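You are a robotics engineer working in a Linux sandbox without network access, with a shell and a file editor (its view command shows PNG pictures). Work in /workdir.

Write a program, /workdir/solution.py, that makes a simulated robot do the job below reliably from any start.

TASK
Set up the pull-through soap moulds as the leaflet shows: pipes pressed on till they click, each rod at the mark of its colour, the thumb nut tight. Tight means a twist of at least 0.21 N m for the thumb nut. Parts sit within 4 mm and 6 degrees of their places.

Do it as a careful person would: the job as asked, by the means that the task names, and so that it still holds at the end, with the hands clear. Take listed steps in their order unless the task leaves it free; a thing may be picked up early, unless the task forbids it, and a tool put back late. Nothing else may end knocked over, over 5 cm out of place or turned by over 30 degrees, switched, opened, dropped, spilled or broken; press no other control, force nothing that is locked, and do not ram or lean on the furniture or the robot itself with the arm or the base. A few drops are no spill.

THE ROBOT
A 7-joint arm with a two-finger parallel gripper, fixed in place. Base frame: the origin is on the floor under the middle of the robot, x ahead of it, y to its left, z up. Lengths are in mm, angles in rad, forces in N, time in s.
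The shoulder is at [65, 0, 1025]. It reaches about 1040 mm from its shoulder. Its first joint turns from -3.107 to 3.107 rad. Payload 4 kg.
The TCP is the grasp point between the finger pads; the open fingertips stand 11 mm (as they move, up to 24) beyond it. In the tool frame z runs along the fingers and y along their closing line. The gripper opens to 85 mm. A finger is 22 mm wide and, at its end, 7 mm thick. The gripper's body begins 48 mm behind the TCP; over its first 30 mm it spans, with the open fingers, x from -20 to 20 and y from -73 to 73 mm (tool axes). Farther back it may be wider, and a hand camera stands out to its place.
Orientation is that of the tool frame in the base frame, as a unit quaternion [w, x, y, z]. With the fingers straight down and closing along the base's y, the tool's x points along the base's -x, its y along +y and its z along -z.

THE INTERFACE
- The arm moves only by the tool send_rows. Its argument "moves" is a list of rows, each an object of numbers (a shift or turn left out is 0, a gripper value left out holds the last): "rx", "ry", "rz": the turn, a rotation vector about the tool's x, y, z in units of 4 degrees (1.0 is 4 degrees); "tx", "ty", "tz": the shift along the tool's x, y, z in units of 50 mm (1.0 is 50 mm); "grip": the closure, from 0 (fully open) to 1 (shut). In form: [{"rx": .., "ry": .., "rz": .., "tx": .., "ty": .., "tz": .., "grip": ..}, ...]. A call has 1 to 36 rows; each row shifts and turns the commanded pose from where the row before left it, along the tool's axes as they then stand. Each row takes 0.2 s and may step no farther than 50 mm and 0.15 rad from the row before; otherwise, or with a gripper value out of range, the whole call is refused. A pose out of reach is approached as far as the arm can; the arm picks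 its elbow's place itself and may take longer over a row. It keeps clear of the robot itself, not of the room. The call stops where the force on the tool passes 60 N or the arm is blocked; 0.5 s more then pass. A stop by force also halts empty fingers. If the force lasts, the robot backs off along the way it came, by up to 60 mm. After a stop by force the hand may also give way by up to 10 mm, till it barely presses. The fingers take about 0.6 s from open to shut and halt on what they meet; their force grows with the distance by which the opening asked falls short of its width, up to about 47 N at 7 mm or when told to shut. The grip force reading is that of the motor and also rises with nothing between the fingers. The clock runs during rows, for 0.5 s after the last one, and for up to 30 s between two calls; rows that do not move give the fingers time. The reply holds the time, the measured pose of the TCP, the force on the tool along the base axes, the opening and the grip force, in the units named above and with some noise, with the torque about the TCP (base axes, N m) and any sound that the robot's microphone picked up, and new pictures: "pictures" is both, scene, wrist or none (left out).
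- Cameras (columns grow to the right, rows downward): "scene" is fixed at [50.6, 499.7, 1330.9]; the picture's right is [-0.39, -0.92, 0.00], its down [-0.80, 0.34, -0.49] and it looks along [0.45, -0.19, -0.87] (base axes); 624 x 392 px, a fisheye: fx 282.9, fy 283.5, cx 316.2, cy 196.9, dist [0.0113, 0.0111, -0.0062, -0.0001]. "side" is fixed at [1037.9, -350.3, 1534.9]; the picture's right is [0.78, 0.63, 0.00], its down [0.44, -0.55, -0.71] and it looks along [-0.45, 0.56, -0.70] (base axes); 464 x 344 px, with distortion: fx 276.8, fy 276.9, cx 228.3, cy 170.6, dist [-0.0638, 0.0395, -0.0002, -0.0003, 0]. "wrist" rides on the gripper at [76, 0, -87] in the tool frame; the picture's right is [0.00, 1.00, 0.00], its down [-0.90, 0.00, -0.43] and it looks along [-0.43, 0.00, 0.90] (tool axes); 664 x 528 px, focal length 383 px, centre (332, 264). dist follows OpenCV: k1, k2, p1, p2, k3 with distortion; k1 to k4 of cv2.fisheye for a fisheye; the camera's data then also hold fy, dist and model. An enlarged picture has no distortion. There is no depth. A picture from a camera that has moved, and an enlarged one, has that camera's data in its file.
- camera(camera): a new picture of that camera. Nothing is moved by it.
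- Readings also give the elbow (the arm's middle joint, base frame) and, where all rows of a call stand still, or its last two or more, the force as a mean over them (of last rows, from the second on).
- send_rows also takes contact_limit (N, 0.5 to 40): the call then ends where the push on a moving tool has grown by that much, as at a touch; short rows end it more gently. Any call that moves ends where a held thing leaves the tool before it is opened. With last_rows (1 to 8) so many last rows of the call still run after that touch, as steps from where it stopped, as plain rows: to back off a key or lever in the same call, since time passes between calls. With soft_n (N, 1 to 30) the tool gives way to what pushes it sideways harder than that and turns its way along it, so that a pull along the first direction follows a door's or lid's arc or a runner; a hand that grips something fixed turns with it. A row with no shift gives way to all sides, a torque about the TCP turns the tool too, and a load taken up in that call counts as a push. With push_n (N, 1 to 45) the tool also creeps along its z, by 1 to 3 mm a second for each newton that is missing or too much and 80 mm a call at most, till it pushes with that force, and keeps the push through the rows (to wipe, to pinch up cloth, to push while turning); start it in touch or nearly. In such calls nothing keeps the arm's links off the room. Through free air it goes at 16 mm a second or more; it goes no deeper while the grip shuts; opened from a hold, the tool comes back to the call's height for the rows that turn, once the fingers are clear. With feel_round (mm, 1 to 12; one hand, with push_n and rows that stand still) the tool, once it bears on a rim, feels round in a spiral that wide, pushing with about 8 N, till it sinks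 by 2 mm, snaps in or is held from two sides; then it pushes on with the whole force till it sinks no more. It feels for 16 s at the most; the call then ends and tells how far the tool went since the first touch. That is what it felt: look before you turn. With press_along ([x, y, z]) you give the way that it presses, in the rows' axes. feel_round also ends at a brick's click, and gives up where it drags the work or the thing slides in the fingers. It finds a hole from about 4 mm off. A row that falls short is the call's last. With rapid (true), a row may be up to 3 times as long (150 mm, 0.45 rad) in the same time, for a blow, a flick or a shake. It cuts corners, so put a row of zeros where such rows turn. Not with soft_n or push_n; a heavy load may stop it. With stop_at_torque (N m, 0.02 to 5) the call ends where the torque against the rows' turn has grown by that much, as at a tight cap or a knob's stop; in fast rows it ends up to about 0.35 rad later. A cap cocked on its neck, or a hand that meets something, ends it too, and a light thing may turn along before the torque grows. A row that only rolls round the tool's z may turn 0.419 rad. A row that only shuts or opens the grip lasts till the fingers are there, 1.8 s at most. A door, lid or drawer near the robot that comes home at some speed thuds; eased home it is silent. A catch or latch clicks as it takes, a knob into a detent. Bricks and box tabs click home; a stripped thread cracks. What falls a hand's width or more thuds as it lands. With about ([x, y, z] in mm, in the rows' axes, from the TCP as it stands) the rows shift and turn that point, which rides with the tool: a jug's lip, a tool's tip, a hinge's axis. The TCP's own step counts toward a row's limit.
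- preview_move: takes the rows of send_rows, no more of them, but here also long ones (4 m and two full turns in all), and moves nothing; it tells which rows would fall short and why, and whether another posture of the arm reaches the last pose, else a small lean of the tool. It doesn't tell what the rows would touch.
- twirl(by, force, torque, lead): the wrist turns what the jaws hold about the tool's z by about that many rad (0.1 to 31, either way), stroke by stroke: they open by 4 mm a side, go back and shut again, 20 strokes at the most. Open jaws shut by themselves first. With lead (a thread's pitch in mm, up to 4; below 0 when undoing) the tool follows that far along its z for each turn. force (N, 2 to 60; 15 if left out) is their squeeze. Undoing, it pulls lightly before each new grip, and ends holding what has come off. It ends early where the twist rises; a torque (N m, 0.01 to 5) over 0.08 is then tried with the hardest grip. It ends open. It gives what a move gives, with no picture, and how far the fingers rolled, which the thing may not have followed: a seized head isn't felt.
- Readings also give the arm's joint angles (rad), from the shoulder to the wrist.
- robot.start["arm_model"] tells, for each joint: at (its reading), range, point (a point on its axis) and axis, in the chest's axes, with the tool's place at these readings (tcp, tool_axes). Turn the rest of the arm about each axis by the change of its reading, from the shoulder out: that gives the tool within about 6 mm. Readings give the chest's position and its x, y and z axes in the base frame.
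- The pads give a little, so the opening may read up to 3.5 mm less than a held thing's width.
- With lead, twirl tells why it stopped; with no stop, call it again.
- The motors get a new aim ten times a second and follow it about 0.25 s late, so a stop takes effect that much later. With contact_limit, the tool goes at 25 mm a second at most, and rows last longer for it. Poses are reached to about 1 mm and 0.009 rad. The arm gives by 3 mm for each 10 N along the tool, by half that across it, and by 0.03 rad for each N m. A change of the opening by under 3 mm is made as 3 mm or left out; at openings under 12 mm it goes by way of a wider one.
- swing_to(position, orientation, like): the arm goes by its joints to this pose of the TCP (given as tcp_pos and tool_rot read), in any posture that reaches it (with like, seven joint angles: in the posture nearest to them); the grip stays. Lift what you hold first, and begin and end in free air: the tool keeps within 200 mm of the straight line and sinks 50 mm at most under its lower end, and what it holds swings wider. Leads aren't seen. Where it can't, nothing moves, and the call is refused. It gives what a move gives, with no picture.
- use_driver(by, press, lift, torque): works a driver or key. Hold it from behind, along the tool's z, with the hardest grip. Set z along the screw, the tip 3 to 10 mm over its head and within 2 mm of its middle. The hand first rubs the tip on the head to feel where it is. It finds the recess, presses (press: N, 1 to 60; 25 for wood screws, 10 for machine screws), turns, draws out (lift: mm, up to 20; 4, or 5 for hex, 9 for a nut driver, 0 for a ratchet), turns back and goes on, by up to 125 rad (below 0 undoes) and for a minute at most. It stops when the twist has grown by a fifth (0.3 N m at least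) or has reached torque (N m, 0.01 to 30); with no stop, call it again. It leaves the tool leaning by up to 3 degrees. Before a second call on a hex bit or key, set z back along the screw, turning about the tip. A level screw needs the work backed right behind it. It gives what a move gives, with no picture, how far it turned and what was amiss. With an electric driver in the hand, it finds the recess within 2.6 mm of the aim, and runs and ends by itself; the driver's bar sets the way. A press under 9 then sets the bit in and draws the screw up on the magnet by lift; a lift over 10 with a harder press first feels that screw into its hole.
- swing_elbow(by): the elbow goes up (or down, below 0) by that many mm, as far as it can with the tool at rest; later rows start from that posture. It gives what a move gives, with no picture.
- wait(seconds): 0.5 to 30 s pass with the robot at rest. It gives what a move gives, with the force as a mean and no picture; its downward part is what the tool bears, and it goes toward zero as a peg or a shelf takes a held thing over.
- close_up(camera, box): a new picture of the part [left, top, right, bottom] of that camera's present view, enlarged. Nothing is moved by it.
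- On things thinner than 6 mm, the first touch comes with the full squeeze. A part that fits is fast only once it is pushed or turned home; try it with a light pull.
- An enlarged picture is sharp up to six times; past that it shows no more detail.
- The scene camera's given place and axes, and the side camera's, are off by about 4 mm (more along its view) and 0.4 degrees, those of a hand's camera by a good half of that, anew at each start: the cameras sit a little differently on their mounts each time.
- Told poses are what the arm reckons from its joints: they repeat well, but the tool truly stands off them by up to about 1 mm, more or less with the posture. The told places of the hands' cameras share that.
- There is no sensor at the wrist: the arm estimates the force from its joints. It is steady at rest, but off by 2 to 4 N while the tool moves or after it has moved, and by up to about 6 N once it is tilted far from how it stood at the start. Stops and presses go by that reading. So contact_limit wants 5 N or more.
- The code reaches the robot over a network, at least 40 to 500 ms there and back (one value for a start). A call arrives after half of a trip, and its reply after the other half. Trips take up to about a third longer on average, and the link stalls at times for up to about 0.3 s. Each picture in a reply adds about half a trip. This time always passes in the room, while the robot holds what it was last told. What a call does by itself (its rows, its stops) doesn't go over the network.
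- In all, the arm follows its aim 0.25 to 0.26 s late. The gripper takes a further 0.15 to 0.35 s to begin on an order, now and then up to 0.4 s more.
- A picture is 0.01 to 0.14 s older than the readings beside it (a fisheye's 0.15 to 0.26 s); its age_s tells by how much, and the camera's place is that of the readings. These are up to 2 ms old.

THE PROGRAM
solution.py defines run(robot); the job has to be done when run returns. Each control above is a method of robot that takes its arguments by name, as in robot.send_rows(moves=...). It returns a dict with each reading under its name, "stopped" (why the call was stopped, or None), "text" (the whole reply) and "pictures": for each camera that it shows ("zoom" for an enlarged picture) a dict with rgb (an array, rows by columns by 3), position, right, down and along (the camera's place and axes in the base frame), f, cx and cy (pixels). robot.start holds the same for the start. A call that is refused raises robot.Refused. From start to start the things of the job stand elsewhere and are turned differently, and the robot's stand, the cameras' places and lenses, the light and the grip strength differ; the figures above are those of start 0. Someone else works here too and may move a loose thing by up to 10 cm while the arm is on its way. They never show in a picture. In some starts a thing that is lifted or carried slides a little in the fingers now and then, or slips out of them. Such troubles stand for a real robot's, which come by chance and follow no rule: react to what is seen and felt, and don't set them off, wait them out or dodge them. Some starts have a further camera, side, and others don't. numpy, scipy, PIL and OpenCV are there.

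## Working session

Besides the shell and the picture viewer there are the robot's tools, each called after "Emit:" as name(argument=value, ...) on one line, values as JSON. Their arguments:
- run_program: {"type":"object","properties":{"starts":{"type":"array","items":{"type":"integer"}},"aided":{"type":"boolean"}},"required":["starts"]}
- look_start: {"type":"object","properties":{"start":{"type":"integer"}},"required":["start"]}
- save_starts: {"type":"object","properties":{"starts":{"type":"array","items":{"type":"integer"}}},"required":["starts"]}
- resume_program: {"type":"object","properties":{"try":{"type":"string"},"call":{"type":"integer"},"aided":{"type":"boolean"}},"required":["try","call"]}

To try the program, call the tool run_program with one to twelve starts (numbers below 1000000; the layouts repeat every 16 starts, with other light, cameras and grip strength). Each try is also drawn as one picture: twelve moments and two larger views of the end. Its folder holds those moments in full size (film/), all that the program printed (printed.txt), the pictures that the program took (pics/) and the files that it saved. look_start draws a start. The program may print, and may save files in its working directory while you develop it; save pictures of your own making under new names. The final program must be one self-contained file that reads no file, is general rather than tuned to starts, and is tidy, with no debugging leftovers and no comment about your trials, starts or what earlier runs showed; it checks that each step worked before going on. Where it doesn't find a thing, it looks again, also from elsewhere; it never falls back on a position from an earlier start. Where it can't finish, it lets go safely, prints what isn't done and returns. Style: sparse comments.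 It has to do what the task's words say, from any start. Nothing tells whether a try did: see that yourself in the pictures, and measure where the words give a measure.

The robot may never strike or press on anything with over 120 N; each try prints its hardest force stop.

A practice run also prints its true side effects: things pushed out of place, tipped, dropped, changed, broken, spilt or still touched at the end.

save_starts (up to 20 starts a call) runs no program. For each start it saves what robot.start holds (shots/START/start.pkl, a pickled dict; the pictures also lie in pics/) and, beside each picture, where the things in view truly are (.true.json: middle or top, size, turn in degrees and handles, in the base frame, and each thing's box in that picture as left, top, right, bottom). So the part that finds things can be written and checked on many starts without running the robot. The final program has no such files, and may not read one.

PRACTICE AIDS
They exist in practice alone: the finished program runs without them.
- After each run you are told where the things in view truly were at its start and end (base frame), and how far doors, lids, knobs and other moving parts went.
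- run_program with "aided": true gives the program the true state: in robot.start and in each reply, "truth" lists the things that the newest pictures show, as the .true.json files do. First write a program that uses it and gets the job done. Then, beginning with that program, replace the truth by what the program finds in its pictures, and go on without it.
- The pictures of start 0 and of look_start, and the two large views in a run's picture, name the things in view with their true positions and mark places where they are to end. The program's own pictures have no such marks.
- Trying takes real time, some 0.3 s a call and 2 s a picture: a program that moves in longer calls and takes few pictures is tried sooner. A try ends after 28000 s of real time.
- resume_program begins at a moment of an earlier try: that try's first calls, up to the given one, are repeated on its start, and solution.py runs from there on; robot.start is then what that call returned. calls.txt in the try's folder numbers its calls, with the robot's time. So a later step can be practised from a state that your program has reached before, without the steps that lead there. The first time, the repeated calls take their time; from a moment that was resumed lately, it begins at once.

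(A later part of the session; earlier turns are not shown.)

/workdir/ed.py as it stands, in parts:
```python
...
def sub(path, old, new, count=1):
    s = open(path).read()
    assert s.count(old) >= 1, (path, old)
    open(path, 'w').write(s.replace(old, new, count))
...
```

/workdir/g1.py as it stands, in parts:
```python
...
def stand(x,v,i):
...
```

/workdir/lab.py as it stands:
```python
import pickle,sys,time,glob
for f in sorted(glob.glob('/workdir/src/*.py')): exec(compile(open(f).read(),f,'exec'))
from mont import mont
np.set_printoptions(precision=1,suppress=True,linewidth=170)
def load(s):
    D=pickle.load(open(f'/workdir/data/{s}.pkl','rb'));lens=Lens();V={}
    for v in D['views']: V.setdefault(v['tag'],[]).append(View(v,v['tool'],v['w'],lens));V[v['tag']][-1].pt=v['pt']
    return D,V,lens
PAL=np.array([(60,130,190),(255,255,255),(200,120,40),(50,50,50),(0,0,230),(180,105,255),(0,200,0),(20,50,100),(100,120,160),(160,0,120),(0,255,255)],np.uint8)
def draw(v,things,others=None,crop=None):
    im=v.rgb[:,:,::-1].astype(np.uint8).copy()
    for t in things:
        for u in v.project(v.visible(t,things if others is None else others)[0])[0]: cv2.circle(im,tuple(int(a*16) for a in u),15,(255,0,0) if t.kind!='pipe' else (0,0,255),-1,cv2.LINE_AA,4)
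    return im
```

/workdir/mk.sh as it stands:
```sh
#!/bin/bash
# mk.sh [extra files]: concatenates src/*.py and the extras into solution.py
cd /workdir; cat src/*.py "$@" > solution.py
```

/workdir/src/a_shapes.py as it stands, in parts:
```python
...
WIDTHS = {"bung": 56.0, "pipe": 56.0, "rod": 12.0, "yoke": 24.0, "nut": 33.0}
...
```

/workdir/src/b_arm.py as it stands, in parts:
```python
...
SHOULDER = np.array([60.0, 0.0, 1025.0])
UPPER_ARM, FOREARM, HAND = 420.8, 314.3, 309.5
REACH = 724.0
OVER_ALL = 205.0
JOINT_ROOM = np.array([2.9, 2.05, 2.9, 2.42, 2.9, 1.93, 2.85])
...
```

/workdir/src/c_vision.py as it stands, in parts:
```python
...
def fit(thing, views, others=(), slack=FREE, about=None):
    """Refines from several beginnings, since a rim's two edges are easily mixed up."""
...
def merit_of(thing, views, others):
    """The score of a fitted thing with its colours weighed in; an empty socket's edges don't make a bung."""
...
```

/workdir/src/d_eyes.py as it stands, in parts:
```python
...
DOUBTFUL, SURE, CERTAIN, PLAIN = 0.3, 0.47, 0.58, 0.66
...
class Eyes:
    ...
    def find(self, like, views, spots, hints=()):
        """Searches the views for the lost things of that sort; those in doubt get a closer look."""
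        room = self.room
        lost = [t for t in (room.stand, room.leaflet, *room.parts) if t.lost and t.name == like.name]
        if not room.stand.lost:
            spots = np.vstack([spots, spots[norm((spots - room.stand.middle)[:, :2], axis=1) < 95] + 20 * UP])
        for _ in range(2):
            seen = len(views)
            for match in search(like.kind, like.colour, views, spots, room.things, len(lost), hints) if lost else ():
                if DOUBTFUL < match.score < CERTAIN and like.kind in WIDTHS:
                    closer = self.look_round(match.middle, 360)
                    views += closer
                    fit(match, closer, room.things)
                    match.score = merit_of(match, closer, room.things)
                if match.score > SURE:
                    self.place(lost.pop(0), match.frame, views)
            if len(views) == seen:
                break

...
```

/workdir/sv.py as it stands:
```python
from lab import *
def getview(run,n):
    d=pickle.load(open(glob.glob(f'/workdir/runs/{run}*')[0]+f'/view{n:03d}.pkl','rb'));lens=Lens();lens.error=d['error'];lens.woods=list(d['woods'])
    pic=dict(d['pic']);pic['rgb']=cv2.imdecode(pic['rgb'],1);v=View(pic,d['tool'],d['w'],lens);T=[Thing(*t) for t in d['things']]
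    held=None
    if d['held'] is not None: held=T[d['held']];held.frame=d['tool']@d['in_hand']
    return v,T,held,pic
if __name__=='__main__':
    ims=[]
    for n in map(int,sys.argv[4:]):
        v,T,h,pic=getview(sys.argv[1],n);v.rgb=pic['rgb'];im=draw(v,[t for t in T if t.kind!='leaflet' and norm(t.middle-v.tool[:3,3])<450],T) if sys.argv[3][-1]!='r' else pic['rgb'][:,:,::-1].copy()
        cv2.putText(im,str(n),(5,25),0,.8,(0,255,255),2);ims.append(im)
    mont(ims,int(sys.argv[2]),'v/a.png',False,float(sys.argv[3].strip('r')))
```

```bash
cd /workdir; cat u7.py; cat ed.py; cat st.py; cat u5.py; cat dev.py; cat lg.sh; ls runs | tail -30
```

```text
from st import *
from u5 import views_of
import time
def truth_err(t, T):
    T = T['things'] if isinstance(T, dict) else T
    c = apply(t.frame, UP * LENGTHS[t.kind] / 2)
    T = [x for x in T if t.kind in x['name'] and t.colour in x['name'] and 'board' not in x['name'] and (t.kind != 'pipe' or x['name'] == 'clear pipe')]
    x = min(T, key=lambda x: norm(c - x['centre']))
    return norm(c - x['centre']), x['tilt']
if __name__ == '__main__':
  for run in sys.argv[1:]:
    d = glob.glob(f'runs/{run}*')[0]
    j = load(run, min(int(f.split('_')[-1][:-4]) for f in glob.glob(d + '/state_*.pkl'))); r = j.room
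    err = j.eyes.lens.error.copy(); vs = views_of(j, run, range(7)); j.eyes.lens.error = err
    T = [x for n in range(7) for x in (lambda T: T['things'] if isinstance(T, dict) else T)(load_view(run, n)[1]['truth'])]
    for t in r.parts: t.lost = True
    j.eyes.look_round = lambda *a: []
    out = []; pl = j.eyes.place
    def place(t, f, v):
        pl(t, f, v)
    _s = search
    t0 = time.process_time()
    import st
    def s2(*a):
        res = _s(*a)
        for m in res: e, tt = truth_err(m, T); out.append(f'{m.name} s{m.score:.2f} e{e:.0f} t{tilt(m.frame):.0f}/{tt}')
        return res
    st.search = s2
    for part in [t for t in {t.name: t for t in r.parts}.values() if t.kind in os.environ.get("K", t.kind)]: j.eyes.find(part, vs, r.spots)
    st.search = _s
    print(run, 'cpu %.0f' % (time.process_time() - t0), '; '.join(out), flush=True)
A, B, C, D, E, F = ['/workdir/src/' + n for n in ('a_shapes.py', 'b_arm.py', 'c_vision.py', 'd_eyes.py', 'e_plan.py', 'f_job.py')]
def sub(path, old, new, count=1):
    s = open(path).read()
    assert s.count(old) >= 1, (path, old)
    open(path, 'w').write(s.replace(old, new, count))
def between(path, start, end, new):
    s = open(path).read()
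    a = s.index(start); b = s.index(end, a) if end else len(s)
    open(path, 'w').write(s[:a] + new + s[b:])
"""Offline helper: load a saved state of a run into the current source."""
import sys, glob, pickle, os
os.environ['OMP_NUM_THREADS']='1'
src = ''.join(open(f).read() for f in sorted(glob.glob('/workdir/src/*.py')))
exec(compile(src, 'src', 'exec'))
np.set_printoptions(precision=2, suppress=True, linewidth=170)
def load(run, name):
    d = pickle.load(open(glob.glob(f'/workdir/runs/{run}*')[0] + f'/state_{name}.pkl', 'rb'))
    job = Job.__new__(Job); r = job.room = Room(); a = job.arm = Arm.__new__(Arm); a.room = r
    e = job.eyes = Eyes.__new__(Eyes); e.arm, e.room, e.lens = a, r, Lens(); job.planner = Planner(r)
    vars(r).update(d['room']); al = [Thing(**t) for t in d['things']]; r.stand, r.leaflet, *r.parts = al
    vars(e.lens).update(d['lens']); e.marks = d['marks']; a.aim = d['aim']; a.tool = a.aim.copy(); a.in_hand = d['in_hand']; a.held = None if d['held'] is None else al[d['held']]
    a.joints, a.opening = d['joints'], d['opening']
    if len(r.walls) > 2:
        m = r.walls.reshape(2, -1, 3).mean(1)[:, :2]; n = unit(m[::-1] - m); r.walls = np.c_[n, (n * m).sum(1)]
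    return job
def load_view(run, n, lens=None):
    d = pickle.load(open(glob.glob(f'/workdir/runs/{run}*')[0] + f'/view{n:03d}.pkl', 'rb'))
    lens = lens or Lens(); lens.error = d['error']; lens.woods = list(d['woods'])
    pic = dict(d['pic']); pic['rgb'] = cv2.imdecode(pic['rgb'], 1)
    return View(pic, d['tool'], d['w'], lens), d
from st import *
def views_of(job, run, ns):
    vs = [load_view(run, n, job.eyes.lens)[0] for n in ns]
    for v in vs: v.cover(job.room.leaflet.cloud())
    return vs
if __name__ == '__main__':
    import glob
    j = load('020_start19', 98); r = j.room
    others = [t for t in r.things if not (t.kind == 'bung' and norm(t.middle[:2] - (201, 394)) < 30)]
    for ns in ((33, 34, 35), (36, 37, 38)):
        vs = views_of(j, '020_start19', ns)
        for name, f in (('flip', shift(461, 476, 789.5) @ spin('x', np.pi)), ('up', shift(461, 476, 766.5)), ('seat', shift(461, 476, 759.5))):
            t = Thing('bung', f); c = fit(t, vs, others); print(name, t.middle, tilt(t.frame), t.score, c, hue_match(t, vs, others))
    j = load('020_start20', 102); r = j.room
    vs = views_of(j, '020_start20', range(7))
    for up in (0, 20):
        print([(t.middle, tilt(t.frame), t.score) for t in search('rod', 'green', vs, r.spots + UP * up, r.things)])


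# ==== dev hooks
import pickle, time, traceback, builtins, glob, os
np.set_printoptions(precision=1, suppress=True, linewidth=170)
TRUTH = [None]; LOG = open('log.txt', 'w'); NV = [0]; T0 = time.time(); ARM = [None]
def log(*a):
    LOG.write('%6.1f ' % (ARM[0].reply['t'] if ARM[0] else 0) + ' '.join(('%.2f' % x if isinstance(x, (float, np.floating)) else str(x)) for x in a) + '\n'); LOG.flush()
def true_of(x):
    T = TRUTH[0]
    if not T or x.lost: return ''
    T = T['things'] if isinstance(T, dict) else T
    c = apply(x.frame, UP * LENGTHS[x.kind] / 2)
    T = [t for t in T if x.kind in t['name'] and x.colour in t['name'] and 'board' not in t['name'] and (x.kind != 'pipe' or t['name'] == 'clear pipe')]
    if not T: return ''
    t = min(T, key=lambda t: norm(c - t['centre']))
    return f" err{c - t['centre']} T{t['tilt']}"
def brief(x):
    if isinstance(x, Thing): return f'<{x.name}{" LOST" * x.lost} {x.middle} t{tilt(x.frame):.1f} s{x.score:.2f}{true_of(x)}>'
    if isinstance(x, np.ndarray): return str(x[:3, 3]) if x.shape == (4, 4) else str(x) if x.size < 8 else '..'
    if isinstance(x, View): return f'v{x.number}'
    if isinstance(x, (list, tuple)):
        if len(x) > 3 and isinstance(x[0], View): return f'v{x[0].number}-{x[-1].number}'
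        return '[' + ' '.join(brief(y) for y in x[:10]) + ']'
    if isinstance(x, dict): return f"tcp {np.array(x['tcp_pos'])} F {np.array(x['wrist_force'])}" if 'tcp_pos' in x else '{}'
    if isinstance(x, (float, np.floating)): return '%.2f' % x
    return str(x)[:40]
def trace(cls, *names, n_args=9):
    for n in names:
        def make(n, f):
            def g(self, *a, **k):
                try: r = f(self, *a, **k)
                except Trouble as e:
                    log('!!', n, brief(a[:n_args]), f'v{NV[0]-1}'); raise
                log(n, brief(a[:n_args]), '->', brief(r), f'v{NV[0]-1}'); return r
            return g
        setattr(cls, n, make(n, getattr(cls, n)))
_note = Arm.note
def note(self, r):
    ARM[0] = self
    try: _note(self, r)
    finally:
        extra = {k: r[k] for k in r if k not in ('stopped', 'text', 't', 'tcp_pos', 'tool_rot', 'wrist_force', 'wrist_torque', 'grip_width', 'grasp_force', 'joint angles', 'elbow', 'pictures', 'truth', 'arm_model', 'chest position', 'chest axes', 'mean force') and not k.startswith(('joints allow', 'stopped'))}
        if r.get('stopped') or extra or 'out of reach' in r['text']: log('   reply', (r.get('stopped') or '').replace('the force on the tool changed by as much as was asked', 'touch').split('; the commanded')[0], extra, 'tcp', self.tool[:3, 3], 'F', self.force, 'w', self.opening, 'REACH' if 'out of reach' in r['text'] else '')
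        open('replies.txt', 'a').write(r['text'] + '\n\n')
    return r
Arm.note = note
_vinit = View.__init__
def vinit(self, picture, tool, opening, lens):
    _vinit(self, picture, tool, opening, lens); self.number = NV[0]; NV[0] += 1
    a = ARM[0]; T = a.room.things
    pic = dict(picture); pic['rgb'] = cv2.imencode('.png', picture['rgb'], [cv2.IMWRITE_PNG_COMPRESSION, 1])[1]
    pickle.dump(dict(truth=TRUTH[0], pic=pic, tool=tool, w=opening, error=lens.error, woods=lens.woods, things=[(t.kind, t.frame, t.colour, t.fitted) for t in T], held=T.index(a.held) if a.held in T else None, in_hand=a.in_hand), open(f'view{self.number:03d}.pkl', 'wb'))
View.__init__ = vinit
trace(Eyes, 'seek', 'place', n_args=1)
trace(Eyes, 'recognise', n_args=0)
trace(Arm, 'push', 'twirl')
trace(Job, 'set_down', 'put_away', 'lower', 'check_seat')
_pick = Job.pick
def pick(self, thing, tool, in_hand):
    log('PICK', brief(thing), 'pitch', pitch_of(in_hand), 'w', width_in(thing.kind, in_hand), 'lean', 180 - tilt(tool), 'ytilt', tool[2, 1]); return _pick(self, thing, tool, in_hand)
Job.pick = pick
_search = search
def search(*a):
    r = _search(*a); log('search', a[0], a[1], brief(a[2]), brief(r)); return r
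_inf = Eyes.in_fingers
def inf(self):
    a = self.arm; old = a.in_hand.copy(); r = _inf(self); c = UP * LENGTHS[a.held.kind] / 2
    log('in_fingers', f'v{NV[0]-1}', brief(a.held), 'd', apply(a.in_hand, c) - apply(old, c), 'rot', np.degrees(np.cross(old[:3, 2], a.in_hand[:3, 2])), 'w', a.opening); return r
Eyes.in_fingers = inf
_cal = Eyes.calibrate
def cal(self, views):
    _cal(self, views); log('calibrated', self.lens.error[:3, 3], np.degrees(rotvec(self.lens.error[:3, :3])).round(2).tolist(), 'level', self.room.level, self.marks)
Eyes.calibrate = cal

class Proxy:
    def __init__(s, r): s._r = r; s.n = 0
    def __getattr__(s, k):
        f = getattr(s._r, k)
        if k in ('start', 'Refused'): return f
        def g(**a):
            s.n += 1
            try: r = f(**a)
            except s._r.Refused as e: log('REFUSED', k, str(e)[:150]); raise
            if r.get('truth'): TRUTH[0] = r['truth']
            return r
        return g
def save_state(job, name):
    e, r, a = job.eyes, job.room, job.arm; al = [r.stand, r.leaflet, *r.parts]
    pickle.dump(dict(room={k: v for k, v in vars(r).items() if k not in ('stand', 'leaflet', 'parts')}, things=[vars(t) for t in al], lens=vars(e.lens), marks=e.marks, aim=a.aim, joints=a.joints, opening=a.opening, held=al.index(a.held) if a.held else None, in_hand=a.in_hand), open(f'state_{name}.pkl', 'wb'))
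def load_state(job, d):
    r, a = job.room, job.arm; vars(r).update(d['room']); al = [Thing(**t) for t in d['things']]; r.stand, r.leaflet, *r.parts = al
    vars(job.eyes.lens).update(d['lens']); job.eyes.marks = d['marks']; a.aim = d['aim']; a.in_hand = d['in_hand']; a.held = None if d['held'] is None else al[d['held']]
_adv = Job.advance
def adv(self, slot):
    n = self.arm.robot.n; save_state(self, n); log('==', slot, 'call', n, 'real %.0f cpu %.0f' % (time.time() - T0, time.process_time())); return _adv(self, slot)
Job.advance = adv
_run = run
def run(robot):
    if robot.start['t'] > 1:
        num, name = open('/workdir/resume.txt').read().split()
        d = pickle.load(open(glob.glob(f'/workdir/runs/{num}*')[0] + f'/state_{name}.pkl', 'rb'))
        Job.begin = lambda self: load_state(self, d)
    said = []
    globals()['print'] = lambda *a: (said.append(' '.join(map(str, a))), log('PRINT', *a))
    try: _run(Proxy(robot))
    except Exception as e:
        log(traceback.format_exc()); said.append('CRASH ' + repr(e))
    builtins.print(' | '.join(s.replace('the ', '').replace(' is not where it was', ' moved?').replace(' has slipped out of fingers', ' slipped') for s in said)[-600:])
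#!/bin/bash
# lg.sh run[_startN] from to [pattern to leave out]
f=$(ls -d runs/$1* | head -1)/log.txt
awk -v a=$2 -v b=$3 '$1>=a && $1<=b' $f | grep -v -E "${4:-XXXX}" | cut -c1-200
020_start19
020_start20
020_start21
020_start22
020_start23
021_start22
022_start16
022_start20
022_start21
022_start22
022_start23
022_start24
023_start19
023_start25
023_start26
023_start27
023_start28
023_start29
023_start30
023_start31
024_start32
024_start33
024_start34
024_start35
024_start36
024_start37
024_start40
024_start43
024_start46
024_start47
```

```bash
cd /workdir; python3 - <<'E'
from ed import *
sub(D, """                    views += closer
                    fit(match, closer, room.things)
                    match.score = merit_of(match, closer, room.things)
                if match.score > SURE:""", """                    if not closer:
                        continue
                    views += closer
                    fit(match, closer, room.things)
                    match.score = merit_of(match, closer, room.things)
                if match.score > SURE:""")
sub(D, """        if not room.stand.lost:
            spots = np.vstack(""", """        if like.kind in WIDTHS:
            spots = spots[norm((spots - SHOULDER)[:, :2], axis=1) < FARTHEST]
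        if not room.stand.lost:
            spots = np.vstack(""")
sub(B, "REACH = 724.0\n", "REACH, FARTHEST = 724.0, 940.0\n")
E
(python3 u7.py 024_start32 024_start33 024_start34 024_start35 024_start36 023_start19 023_start25 023_start26 023_start27 > o1.txt 2>&1 &  python3 u7.py 024_start37 024_start40 024_start43 024_start46 024_start47 023_start28 023_start29 023_start30 023_start31 > o2.txt 2>&1; wait); cat o1.txt o2.txt
```

```text
024_start32 cpu 46 yoke s0.78 e20 t0/0; bung s0.72 e2 t2/0; bung s0.72 e3 t1/0; bung s0.68 e2 t2/0; brown rod s0.63 e2 t97/97; pink rod s0.77 e3 t0/0; green rod s0.81 e2 t0/0; nut s0.85 e2 t1/0; pipe s0.70 e2 t90/90; pipe s0.66 e2 t90/90; pipe s0.55 e3 t1/0
024_start33 cpu 42 yoke s0.84 e20 t0/0; bung s0.78 e2 t1/0; bung s0.78 e2 t1/0; bung s0.79 e1 t1/0; brown rod s0.84 e3 t0/0; pink rod s0.81 e3 t0/0; green rod s0.77 e1 t85/85; nut s0.87 e1 t31/32; pipe s0.83 e2 t90/90; pipe s0.73 e2 t86/94; pipe s0.66 e2 t0/0
024_start34 cpu 52 yoke s0.84 e20 t0/0; bung s0.69 e2 t1/0; bung s0.72 e1 t1/0; bung s0.61 e3 t2/0; brown rod s0.82 e3 t0/0; pink rod s0.67 e2 t97/97; green rod s0.79 e3 t0/0; nut s0.90 e2 t1/0; pipe s0.79 e1 t90/90; pipe s0.78 e2 t90/90; pipe s0.69 e2 t0/0
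024_start35 cpu 38 yoke s0.79 e18 t0/0; bung s0.79 e2 t10/12; bung s0.70 e3 t1/0; bung s0.80 e2 t2/0; brown rod s0.80 e2 t0/0; pink rod s0.81 e2 t0/0; green rod s0.85 e2 t0/0; nut s0.87 e1 t1/0; pipe s0.76 e2 t91/90; pipe s0.68 e2 t0/0; pipe s0.71 e2 t0/0
024_start36 cpu 44 yoke s0.78 e18 t0/0; bung s0.80 e1 t1/0; bung s0.76 e1 t0/0; bung s0.77 e1 t1/0; brown rod s0.79 e2 t0/0; pink rod s0.85 e2 t0/0; green rod s0.69 e1 t86/86; nut s0.90 e2 t1/0; pipe s0.79 e1 t90/90; pipe s0.71 e2 t0/0; pipe s0.85 e1 t89/90
023_start19 cpu 36 yoke s0.74 e19 t0/0; bung s0.79 e2 t11/12; bung s0.72 e3 t1/0; bung s0.72 e1 t1/0; brown rod s0.73 e2 t0/0; pink rod s0.79 e2 t0/0; green rod s0.81 e2 t0/0; nut s0.83 e1 t1/0; pipe s0.73 e2 t91/90; pipe s0.70 e3 t0/0; pipe s0.61 e3 t1/0
023_start25 cpu 45 yoke s0.70 e19 t0/0; bung s0.69 e2 t2/0; bung s0.66 e3 t3/0; bung s0.72 e2 t2/0; brown rod s0.65 e2 t97/97; pink rod s0.77 e3 t0/0; green rod s0.66 e1 t86/85; nut s0.81 e2 t3/0; pipe s0.69 e2 t90/90; pipe s0.78 e2 t89/90; pipe s0.63 e2 t90/90
023_start26 cpu 42 yoke s0.77 e19 t0/0; bung s0.74 e1 t1/0; bung s0.74 e3 t1/0; bung s0.74 e3 t1/0; brown rod s0.80 e2 t0/0; pink rod s0.84 e2 t0/0; green rod s0.81 e2 t0/0; nut s0.89 e1 t1/0; pipe s0.78 e2 t96/95; pipe s0.66 e2 t0/0; pipe s0.62 e3 t90/90
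023_start27 cpu 51 yoke s0.78 e19 t0/0; bung s0.76 e1 t2/0; bung s0.70 e0 t1/0; bung s0.74 e1 t1/0; brown rod s0.65 e2 t97/97; green rod s0.71 e1 t85/85; nut s0.88 e1 t1/0; pipe s0.72 e2 t0/0; pipe s0.71 e1 t89/90; pipe s0.66 e2 t94/95
024_start37 cpu 55 yoke s0.75 e20 t0/0; bung s0.75 e3 t2/0; bung s0.68 e3 t2/0; bung s0.68 e2 t2/0; brown rod s0.55 e2 t97/97; pink rod s0.81 e3 t0/0; green rod s0.65 e2 t85/85; nut s0.84 e2 t1/0; pipe s0.80 e2 t90/90; pipe s0.66 e1 t0/0; pipe s0.62 e1 t0/0
024_start40 cpu 44 yoke s0.71 e19 t1/0; bung s0.70 e2 t2/0; bung s0.67 e1 t2/0; bung s0.74 e1 t2/0; brown rod s0.77 e1 t0/0; pink rod s0.80 e2 t0/0; green rod s0.78 e1 t0/0; nut s0.71 e1 t42/40; pipe s0.73 e1 t90/90; pipe s0.68 e1 t84/96; pipe s0.54 e2 t2/0
024_start43 cpu 55 yoke s0.84 e20 t1/0; bung s0.79 e3 t2/0; bung s0.78 e2 t0/0; bung s0.80 e1 t1/0; brown rod s0.73 e1 t97/97; green rod s0.79 e2 t85/85; nut s0.86 e1 t1/0; pipe s0.76 e2 t90/90; pipe s0.72 e2 t0/0; pipe s0.65 e3 t92/95
024_start46 cpu 37 yoke s0.76 e18 t0/0; bung s0.72 e2 t0/0; bung s0.17 e287 t3/0; bung s0.21 e201 t8/0; brown rod s0.69 e3 t96/97; pink rod s0.83 e3 t0/0; green rod s0.84 e3 t0/0; nut s0.83 e2 t3/0; pipe s0.76 e2 t89/90; pipe s0.73 e3 t90/90; pipe s0.53 e2 t1/0
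024_start47 cpu 45 yoke s0.81 e18 t0/0; bung s0.86 e1 t13/14; bung s0.82 e1 t1/0; bung s0.74 e2 t10/12; brown rod s0.83 e3 t0/0; pink rod s0.83 e3 t0/0; green rod s0.86 e2 t0/0; nut s0.85 e1 t1/0; pipe s0.82 e1 t90/90; pipe s0.78 e1 t0/0; pipe s0.78 e2 t90/90
023_start28 cpu 39 yoke s0.70 e20 t0/0; bung s0.70 e0 t1/0; bung s0.69 e1 t1/0; bung s0.67 e1 t2/0; brown rod s0.64 e1 t0/0; pink rod s0.73 e1 t0/0; green rod s0.75 e1 t0/0; nut s0.82 e1 t2/0; pipe s0.81 e1 t90/90; pipe s0.69 e0 t91/90; pipe s0.65 e1 t0/0
023_start29 cpu 39 yoke s0.75 e19 t1/0; bung s0.75 e0 t1/0; bung s0.74 e0 t8/9; bung s0.75 e1 t2/0; brown rod s0.81 e2 t0/0; pink rod s0.81 e2 t0/0; green rod s0.81 e1 t0/0; nut s0.84 e2 t1/0; pipe s0.75 e1 t90/90; pipe s0.67 e1 t1/0; pipe s0.74 e1 t90/90
023_start30 cpu 38 yoke s0.82 e18 t0/0; bung s0.80 e2 t0/0; bung s0.70 e8 t178/0; bung s0.62 e6 t162/10; brown rod s0.78 e3 t97/97; pink rod s0.82 e2 t0/0; green rod s0.87 e2 t0/0; nut s0.86 e1 t2/0; pipe s0.80 e1 t89/90; pipe s0.74 e2 t90/90; pipe s0.60 e2 t1/0
023_start31 cpu 46 yoke s0.80 e18 t0/0; bung s0.75 e1 t11/12; bung s0.82 e0 t12/14; bung s0.81 e1 t1/0; brown rod s0.81 e2 t0/0; pink rod s0.80 e2 t0/0; green rod s0.87 e1 t0/0; nut s0.84 e1 t1/0; pipe s0.78 e1 t90/90; pipe s0.74 e1 t0/0; pipe s0.59 e5 t92/90
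```

```bash
cd /workdir; grep -E "search (bung|pipe)" runs/024_start46/log.txt | cut -c1-400 | head; echo; grep -E "search (bung)" runs/023_start30/log.txt | cut -c1-400 | head -4; python3 sv.py 024_start46 4 0.6 0 1 2 3 4 5 6
```

```text
  57.9 search bung  v0-6 [<bung [499.5 183.2 765. ] t0.4 s0.72 err[0.5 1.2 2. ] T0> <bung [ 527.4 -115.8  776.3] t3.3 s0.17 err[276.4 -74.8  21.3] T0> <bung [ 427.6 -135.3  774.4] t7.5 s0.21 err[176.6 -94.3  19.4] T0>]
  57.9 search pipe  v0-6 [<pipe [498.4 265.2 777.8] t89.3 s0.76 err[0.4 0.2 1.8] T90> <pipe [311.5 258.6 777.5] t89.6 s0.73 err[0.5 0.6 2.5] T90> <pipe [404.2 228.3 809.6] t0.8 s0.53 err[1.2 0.3 1.6] T0>]
 122.2 search bung  v0-23 [<bung [242.7  64.3 758.9] t8.2 s0.76 err[-0.3 -0.7 -0.1] T10> <bung [253.  -40.  756.9] t1.5 s0.77 err[2.  1.  1.9] T0>]
 409.8 search pipe  [v75 v76 v77] [<pipe [630.8 161.9 800.5] t0.2 s0.50 err[0.8 0.9 0.5] T0>]
 426.0 search pipe  v75-80 [<pipe [630.8 161.9 800.3] t0.1 s0.45 err[0.8 0.9 0.3] T0>]
 463.6 search pipe  v75-90 [<pipe [ 433.9 -137.7  835. ] t5.4 s0.45 err[-26.1 -98.7  -1. ] T0>]
 493.7 search pipe  v75-93 [<pipe [629.8 161.8 800.7] t0.7 s0.38 err[-0.2  0.8  0.7] T0>]
 608.1 search pipe  [v107 v108 v109] [<pipe [630.8 161.8 800.4] t0.1 s0.51 err[0.8 0.8 0.4] T0> <pipe [480.6 110.7 772.1] t90.5 s0.23 err[-149.4  -50.3  -27.9] T0>]
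 624.9 search pipe  v107-112 [<pipe [630.7 161.9 800.5] t0.1 s0.46 err[0.7 0.9 0.5] T0> <pipe [479.  110.7 771.4] t91.6 s0.23 err[-151.   -50.3  -28.6] T0>]
 662.9 search pipe  v107-122 [<pipe [630.  161.8 800.8] t0.4 s0.37 err[0.  0.8 0.8] T0> <pipe [479.1 110.8 771. ] t91.4 s0.19 err[-150.9  -50.2  -29. ] T0>]

  67.0 search bung  v0-7 [<bung [499.3 183.  764.6] t0.3 s0.80 err[0.3 1.  1.6] T0> <bung [462.8 -40.  773.2] t8.9 s0.56 err[211.8   1.   18.2] T0> <bung [ 427.4 -135.5  773.9] t8.5 s0.54 err[176.4 -94.5  18.9] T0>]
 118.8 search bung  v0-19 [<bung [250.9 -40.8 755.1] t1.5 s0.80 err[-0.1  0.2  0.1] T0>]
 252.3 search bung  [v36 v37 v38] [<bung [ 427.2 -133.1  757.5] t3.8 s0.54 err[-33.8 -93.1 -16.5] T1>]
 336.6 search bung  [v50 v51 v52] [<bung [ 527.3 -117.   774.8] t2.7 s0.43 err[100.3  16.    0.8] T1>]
```

View /workdir/v/a.png

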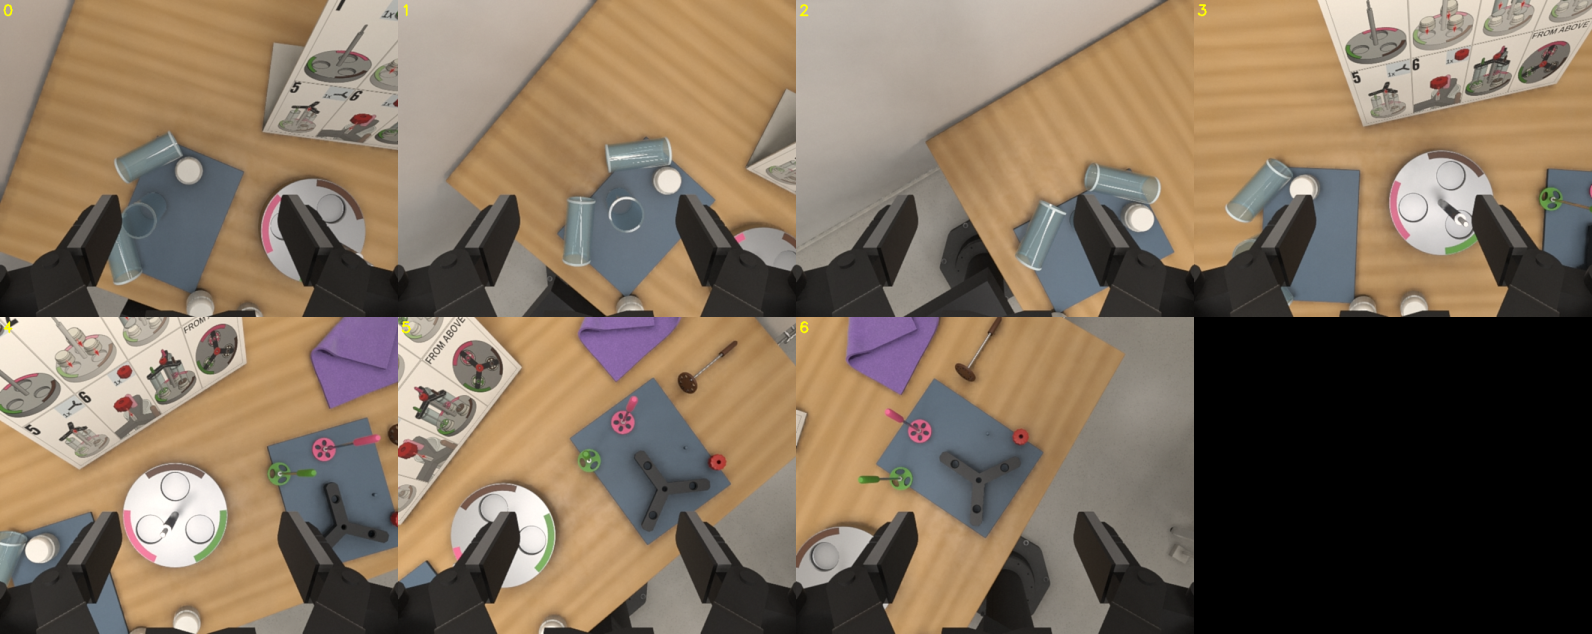

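```bash
cd /workdir; cp -r src src_old4; sh mk.sh dev.py; python3 -c "import ast;ast.parse(open('solution.py').read())"
```

```text
(no output)
```

Emit:
run_program(starts=[46,43,38,39,41,42,44,45], aided=true)

```text
start 46: the program ran to its end; ended at 1109 s after 526 calls; force stops 0; side effects: none; picture: runs/025_start46/film.png
truly, at the start (base frame, mm): column stand middle [470.0, -96.0, 832.0], turned 10.0 degrees; pipe bung middle [243.0, 65.0, 759.0], turned 98.0 degrees; pipe bung middle [251.0, -41.0, 755.0], turned -97.0 degrees; pipe bung middle [499.0, 182.0, 763.0], turned 173.0 degrees; pink pull rod middle [491.0, -433.0, 822.0], turned -94.0 degrees; green pull rod middle [475.0, -328.0, 822.0], turned -173.0 degrees; brown pull rod middle [466.0, -654.0, 755.0], turned -173.0 degrees; three-armed yoke middle [351.0, -408.0, 764.0], turned -94.0 degrees; clear pipe middle [311.0, 258.0, 775.0], turned 125.0 degrees; clear pipe middle [403.0, 228.0, 808.0], turned -93.0 degrees; clear pipe middle [498.0, 265.0, 776.0], turned -135.0 degrees; thumb nut middle [303.0, -526.0, 758.0], turned 145.0 degrees; pull rod board middle [391.0, -426.0, 749.0], turned -94.0 degrees
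truly, at the end (base frame, mm): column stand middle [470.0, -96.0, 832.0], turned 10.0 degrees; pipe bung middle [426.0, -134.0, 773.0], turned 65.0 degrees; pipe bung middle [525.0, -116.0, 773.0], turned -170.0 degrees; pipe bung middle [460.0, -39.0, 773.0], turned -174.0 degrees; pink pull rod middle [460.0, -40.0, 863.0], turned -64.0 degrees; green pull rod middle [427.0, -134.0, 862.0], turned -150.0 degrees; brown pull rod middle [526.0, -116.0, 862.0], turned -91.0 degrees; three-armed yoke middle [467.0, -77.0, 902.0], turned 10.0 degrees; clear pipe middle [525.0, -116.0, 836.0], turned 156.0 degrees; clear pipe middle [460.0, -39.0, 836.0], turned -161.0 degrees; clear pipe middle [426.0, -134.0, 836.0], turned -79.0 degrees; thumb nut middle [470.0, -96.0, 918.0], turned -179.0 degrees; pull-through mould leaflet middle [767.0, -120.0, 873.0], turned -78.0 degrees
pipe slipped | Done: pipes clicked on, rods at their marks, yoke on, thumb nut tight.

start 43: the program ran to its end; ended at 985 s after 471 calls; force stops 0; side effects: none; picture: runs/025_start43/film.png
truly, at the start (base frame, mm): column stand middle [410.0, 371.0, 832.0], turned 34.0 degrees; pipe bung middle [321.0, 215.0, 755.0], turned 134.0 degrees; pipe bung middle [177.0, 331.0, 755.0], turned -95.0 degrees; pipe bung middle [192.0, 611.0, 763.0], turned 115.0 degrees; pink pull rod middle [753.0, 359.0, 814.0], turned 4.0 degrees; green pull rod middle [480.0, 313.0, 770.0], turned -128.0 degrees; brown pull rod middle [797.0, 17.0, 755.0], turned -143.0 degrees; three-armed yoke middle [531.0, 94.0, 764.0], turned -46.0 degrees; clear pipe middle [100.0, 459.0, 776.0], turned -57.0 degrees; clear pipe middle [111.0, 571.0, 808.0], turned -47.0 degrees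; clear pipe middle [131.0, 684.0, 773.0], turned 39.0 degrees; thumb nut middle [642.0, -50.0, 750.0], turned 158.0 degrees; pipe board middle [145.0, 535.0, 744.0], turned -47.0 degrees; pull-through mould leaflet middle [598.0, 622.0, 873.0], turned -31.0 degrees
truly, at the end (base frame, mm): column stand middle [410.0, 371.0, 832.0], turned 34.0 degrees; pipe bung middle [385.0, 319.0, 773.0], turned 30.0 degrees; pipe bung middle [378.0, 419.0, 773.0], turned -91.0 degrees; pipe bung middle [467.0, 375.0, 773.0], turned 178.0 degrees; pink pull rod middle [378.0, 420.0, 862.0], turned 29.0 degrees; green pull rod middle [385.0, 319.0, 862.0], turned -102.0 degrees; brown pull rod middle [468.0, 376.0, 862.0], turned 34.0 degrees; three-armed yoke middle [429.0, 372.0, 902.0], turned -86.0 degrees; clear pipe middle [378.0, 419.0, 836.0], turned -25.0 degrees; clear pipe middle [467.0, 375.0, 836.0], turned -87.0 degrees; clear pipe middle [385.0, 319.0, 836.0], turned -75.0 degrees; thumb nut middle [410.0, 371.0, 918.0], turned -164.0 degrees; pull-through mould leaflet middle [598.0, 622.0, 873.0], turned -31.0 degrees
Done: pipes clicked on, rods at their marks, yoke on, thumb nut tight.

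start 38: the program ran to its end; ended at 1135 s after 492 calls; force stops 0; side effects: none; picture: runs/025_start38/film.png
truly, at the start (base frame, mm): column stand middle [393.0, 472.0, 832.0], turned 133.0 degrees; pipe bung middle [-50.0, 751.0, 755.0], turned 54.0 degrees; pipe bung middle [322.0, 306.0, 755.0], turned -40.0 degrees; pipe bung middle [353.0, 668.0, 755.0], turned 142.0 degrees; pink pull rod middle [638.0, 293.0, 822.0], turned -180.0 degrees; green pull rod middle [510.0, 367.0, 814.0], turned 135.0 degrees; brown pull rod middle [703.0, 253.0, 822.0], turned -124.0 degrees; three-armed yoke middle [513.0, 202.0, 764.0], turned -45.0 degrees; clear pipe middle [60.0, 569.0, 776.0], turned 99.0 degrees; clear pipe middle [86.0, 687.0, 808.0], turned -45.0 degrees; clear pipe middle [163.0, 842.0, 768.0], turned -125.0 degrees; thumb nut middle [658.0, 145.0, 750.0], turned -154.0 degrees; pipe board middle [121.0, 651.0, 744.0], turned -45.0 degrees
truly, at the end (base frame, mm): column stand middle [393.0, 472.0, 832.0], turned 133.0 degrees; pipe bung middle [448.0, 456.0, 773.0], turned -22.0 degrees; pipe bung middle [351.0, 433.0, 773.0], turned -99.0 degrees; pipe bung middle [381.0, 529.0, 773.0], turned -132.0 degrees; pink pull rod middle [351.0, 432.0, 862.0], turned -154.0 degrees; green pull rod middle [448.0, 455.0, 862.0], turned 135.0 degrees; brown pull rod middle [380.0, 528.0, 862.0], turned -87.0 degrees; three-armed yoke middle [389.0, 490.0, 902.0], turned 13.0 degrees; clear pipe middle [351.0, 433.0, 836.0], turned -159.0 degrees; clear pipe middle [381.0, 529.0, 836.0], turned -65.0 degrees; clear pipe middle [448.0, 456.0, 836.0], turned 64.0 degrees; thumb nut middle [393.0, 472.0, 918.0], turned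 -135.0 degrees; pull-through mould leaflet middle [553.0, 696.0, 873.0], turned -42.0 degrees
pipe lies otherwise than it seemed | pipe moved? | Done: pipes clicked on, rods at their marks, yoke on, thumb nut tight.

start 39: the program ran to its end; ended at 1016 s after 430 calls; force stops 0; side effects: none; picture: runs/025_start39/film.png
truly, at the start (base frame, mm): column stand middle [548.0, 0.0, 832.0], turned -149.0 degrees; pipe bung middle [350.0, 122.0, 755.0], turned -21.0 degrees; pipe bung middle [568.0, 471.0, 755.0], turned -108.0 degrees; pipe bung middle [430.0, 472.0, 755.0], turned -33.0 degrees; pink pull rod middle [574.0, -352.0, 822.0], turned 27.0 degrees; green pull rod middle [575.0, -235.0, 822.0], turned -82.0 degrees; brown pull rod middle [587.0, -539.0, 755.0], turned -137.0 degrees; three-armed yoke middle [443.0, -314.0, 764.0], turned -82.0 degrees; clear pipe middle [452.0, 214.0, 776.0], turned -156.0 degrees; clear pipe middle [496.0, 325.0, 808.0], turned -90.0 degrees; clear pipe middle [627.0, 371.0, 776.0], turned -105.0 degrees; thumb nut middle [383.0, -444.0, 758.0], turned -3.0 degrees; pipe board middle [496.0, 275.0, 744.0], turned -90.0 degrees
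truly, at the end (base frame, mm): column stand middle [548.0, 0.0, 832.0], turned -149.0 degrees; pipe bung middle [576.0, 50.0, 773.0], turned -25.0 degrees; pipe bung middle [491.0, -1.0, 773.0], turned 70.0 degrees; pipe bung middle [578.0, -50.0, 773.0], turned -100.0 degrees; pink pull rod middle [578.0, -50.0, 862.0], turned 53.0 degrees; green pull rod middle [576.0, 49.0, 862.0], turned -41.0 degrees; brown pull rod middle [491.0, -1.0, 862.0], turned -119.0 degrees; three-armed yoke middle [558.0, 16.0, 902.0], turned -29.0 degrees; clear pipe middle [578.0, -50.0, 836.0], turned 107.0 degrees; clear pipe middle [576.0, 50.0, 836.0], turned -109.0 degrees; clear pipe middle [491.0, -1.0, 836.0], turned 93.0 degrees; thumb nut middle [548.0, 0.0, 918.0], turned 33.0 degrees; pull-through mould leaflet middle [863.0, -20.0, 873.0], turned -105.0 degrees
Done: pipes clicked on, rods at their marks, yoke on, thumb nut tight.

start 41: the program ran to its end; ended at 1186 s after 584 calls; force stops 0; side effects: none; picture: runs/025_start41/film.png
truly, at the start (base frame, mm): column stand middle [525.0, 17.0, 832.0], turned 111.0 degrees; pipe bung middle [320.0, 78.0, 755.0], turned 142.0 degrees; pipe bung middle [314.0, -37.0, 755.0], turned 147.0 degrees; pipe bung middle [598.0, 450.0, 755.0], turned 29.0 degrees; pink pull rod middle [677.0, -331.0, 814.0], turned -80.0 degrees; green pull rod middle [545.0, -106.0, 770.0], turned -7.0 degrees; brown pull rod middle [543.0, -538.0, 755.0], turned 143.0 degrees; three-armed yoke middle [396.0, -310.0, 764.0], turned -90.0 degrees; clear pipe middle [277.0, 357.0, 768.0], turned 80.0 degrees; clear pipe middle [408.0, 326.0, 776.0], turned -154.0 degrees; clear pipe middle [545.0, 234.0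, 776.0], turned 178.0 degrees; thumb nut middle [417.0, -400.0, 758.0], turned -90.0 degrees; pull rod board middle [437.0, -325.0, 749.0], turned -90.0 degrees
truly, at the end (base frame, mm): column stand middle [524.0, 17.0, 832.0], turned 111.0 degrees; pipe bung middle [534.0, 74.0, 773.0], turned 154.0 degrees; pipe bung middle [570.0, -19.0, 773.0], turned 153.0 degrees; pipe bung middle [471.0, -4.0, 773.0], turned -126.0 degrees; pink pull rod middle [470.0, -3.0, 862.0], turned -45.0 degrees; green pull rod middle [569.0, -20.0, 862.0], turned -73.0 degrees; brown pull rod middle [533.0, 74.0, 862.0], turned -85.0 degrees; three-armed yoke middle [539.0, 5.0, 902.0], turned -129.0 degrees; clear pipe middle [570.0, -19.0, 836.0], turned -106.0 degrees; clear pipe middle [471.0, -4.0, 836.0], turned -93.0 degrees; clear pipe middle [534.0, 74.0, 836.0], turned -29.0 degrees; thumb nut middle [524.0, 17.0, 918.0], turned -61.0 degrees; pull-through mould leaflet middle [815.0, -57.0, 873.0], turned -83.0 degrees; pipe board middle [446.0, 275.0, 744.0], turned -90.0 degrees
bung lies otherwise than it seemed | pipe slipped | Done: pipes clicked on, rods at their marks, yoke on, thumb nut tight.

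start 42: the program ran to its end; ended at 853 s after 390 calls; force stops 0; side effects: none; picture: runs/025_start42/film.png
truly, at the start (base frame, mm): column stand middle [445.0, 359.0, 832.0], turned -140.0 degrees; pipe bung middle [306.0, 210.0, 755.0], turned 38.0 degrees; pipe bung middle [-29.0, 587.0, 755.0], turned 150.0 degrees; pipe bung middle [15.0, 666.0, 755.0], turned -30.0 degrees; pink pull rod middle [769.0, 285.0, 814.0], turned 34.0 degrees; green pull rod middle [585.0, 239.0, 822.0], turned 170.0 degrees; brown pull rod middle [742.0, 118.0, 822.0], turned -130.0 degrees; three-armed yoke middle [552.0, 83.0, 764.0], turned -43.0 degrees; clear pipe middle [180.0, 389.0, 773.0], turned 16.0 degrees; clear pipe middle [121.0, 580.0, 808.0], turned -45.0 degrees; clear pipe middle [202.0, 570.0, 775.0], turned -140.0 degrees; thumb nut middle [690.0, 5.0, 750.0], turned 65.0 degrees; pipe board middle [156.0, 545.0, 744.0], turned -45.0 degrees
truly, at the end (base frame, mm): column stand middle [445.0, 360.0, 832.0], turned -140.0 degrees; pipe bung middle [389.0, 350.0, 773.0], turned 147.0 degrees; pipe bung middle [466.0, 413.0, 773.0], turned 75.0 degrees; pipe bung middle [483.0, 316.0, 773.0], turned -140.0 degrees; pink pull rod middle [483.0, 316.0, 862.0], turned 50.0 degrees; green pull rod middle [465.0, 413.0, 862.0], turned -169.0 degrees; brown pull rod middle [388.0, 349.0, 862.0], turned -96.0 degrees; three-armed yoke middle [452.0, 378.0, 902.0], turned -20.0 degrees; clear pipe middle [389.0, 350.0, 836.0], turned -80.0 degrees; clear pipe middle [466.0, 413.0, 836.0], turned -74.0 degrees; clear pipe middle [483.0, 316.0, 836.0], turned 137.0 degrees; thumb nut middle [445.0, 360.0, 918.0], turned 116.0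 degrees; pull-through mould leaflet middle [597.0, 615.0, 873.0], turned -60.0 degrees
yoke slipped | Done: pipes clicked on, rods at their marks, yoke on, thumb nut tight.

start 44: the program ran to its end; ended at 941 s after 433 calls; force stops 0; side effects: none; picture: runs/025_start44/film.png
truly, at the start (base frame, mm): column stand middle [505.0, 320.0, 832.0], turned -153.0 degrees; pipe bung middle [374.0, 139.0, 755.0], turned -94.0 degrees; pipe bung middle [263.0, 286.0, 755.0], turned -155.0 degrees; pipe bung middle [430.0, 543.0, 755.0], turned 91.0 degrees; pink pull rod middle [712.0, 132.0, 822.0], turned -42.0 degrees; green pull rod middle [639.0, 172.0, 822.0], turned -174.0 degrees; brown pull rod middle [796.0, 93.0, 822.0], turned 143.0 degrees; three-armed yoke middle [607.0, 38.0, 764.0], turned -42.0 degrees; clear pipe middle [28.0, 556.0, 768.0], turned -36.0 degrees; clear pipe middle [192.0, 510.0, 808.0], turned -45.0 degrees; clear pipe middle [291.0, 573.0, 776.0], turned -68.0 degrees; thumb nut middle [768.0, -26.0, 750.0], turned 138.0 degrees; pipe board middle [227.0, 474.0, 744.0], turned -45.0 degrees
truly, at the end (base frame, mm): column stand middle [505.0, 320.0, 832.0], turned -153.0 degrees; pipe bung middle [532.0, 268.0, 773.0], turned -131.0 degrees; pipe bung middle [536.0, 368.0, 773.0], turned -109.0 degrees; pipe bung middle [447.0, 322.0, 773.0], turned 171.0 degrees; pink pull rod middle [532.0, 269.0, 862.0], turned -28.0 degrees; green pull rod middle [535.0, 368.0, 862.0], turned -158.0 degrees; brown pull rod middle [446.0, 322.0, 862.0], turned -176.0 degrees; three-armed yoke middle [515.0, 336.0, 902.0], turned -33.0 degrees; clear pipe middle [532.0, 268.0, 836.0], turned -35.0 degrees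; clear pipe middle [536.0, 368.0, 836.0], turned -83.0 degrees; clear pipe middle [447.0, 322.0, 836.0], turned 122.0 degrees; thumb nut middle [505.0, 320.0, 918.0], turned 106.0 degrees; pull-through mould leaflet middle [697.0, 519.0, 873.0], turned -43.0 degrees
pipe could not be made out in hand | Done: pipes clicked on, rods at their marks, yoke on, thumb nut tight.

start 45: the program ran to its end; ended at 907 s after 413 calls; force stops 0; side effects: none; picture: runs/025_start45/film.png
truly, at the start (base frame, mm): column stand middle [454.0, 16.0, 832.0], turned -167.0 degrees; pipe bung middle [371.0, 197.0, 759.0], turned 92.0 degrees; pipe bung middle [279.0, 486.0, 755.0], turned -108.0 degrees; pipe bung middle [273.0, 156.0, 755.0], turned -69.0 degrees; pink pull rod middle [476.0, -329.0, 822.0], turned 140.0 degrees; green pull rod middle [531.0, -152.0, 814.0], turned -93.0 degrees; brown pull rod middle [443.0, -446.0, 822.0], turned -4.0 degrees; three-armed yoke middle [346.0, -306.0, 764.0], turned -101.0 degrees; clear pipe middle [326.0, 280.0, 776.0], turned -169.0 degrees; clear pipe middle [396.0, 375.0, 808.0], turned -90.0 degrees; clear pipe middle [650.0, 355.0, 768.0], turned -150.0 degrees; thumb nut middle [350.0, -398.0, 758.0], turned -101.0 degrees; pipe board middle [396.0, 325.0, 744.0], turned -90.0 degrees
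truly, at the end (base frame, mm): column stand middle [454.0, 16.0, 832.0], turned -167.0 degrees; pipe bung middle [399.0, 33.0, 773.0], turned -115.0 degrees; pipe bung middle [496.0, 55.0, 773.0], turned 174.0 degrees; pipe bung middle [467.0, -40.0, 773.0], turned -114.0 degrees; pink pull rod middle [467.0, -41.0, 862.0], turned 172.0 degrees; green pull rod middle [496.0, 56.0, 862.0], turned -72.0 degrees; brown pull rod middle [399.0, 32.0, 862.0], turned 38.0 degrees; three-armed yoke middle [467.0, 29.0, 902.0], turned -47.0 degrees; clear pipe middle [467.0, -40.0, 836.0], turned -132.0 degrees; clear pipe middle [496.0, 55.0, 836.0], turned -135.0 degrees; clear pipe middle [399.0, 33.0, 836.0], turned 157.0 degrees; thumb nut middle [454.0, 16.0, 918.0], turned -60.0 degrees; pull-through mould leaflet middle [762.0, 52.0, 873.0], turned -88.0 degrees
bung lies otherwise than it seemed | found no way for arm | found no way for arm | Done: pipes clicked on, rods at their marks, yoke on, thumb nut tight.
```

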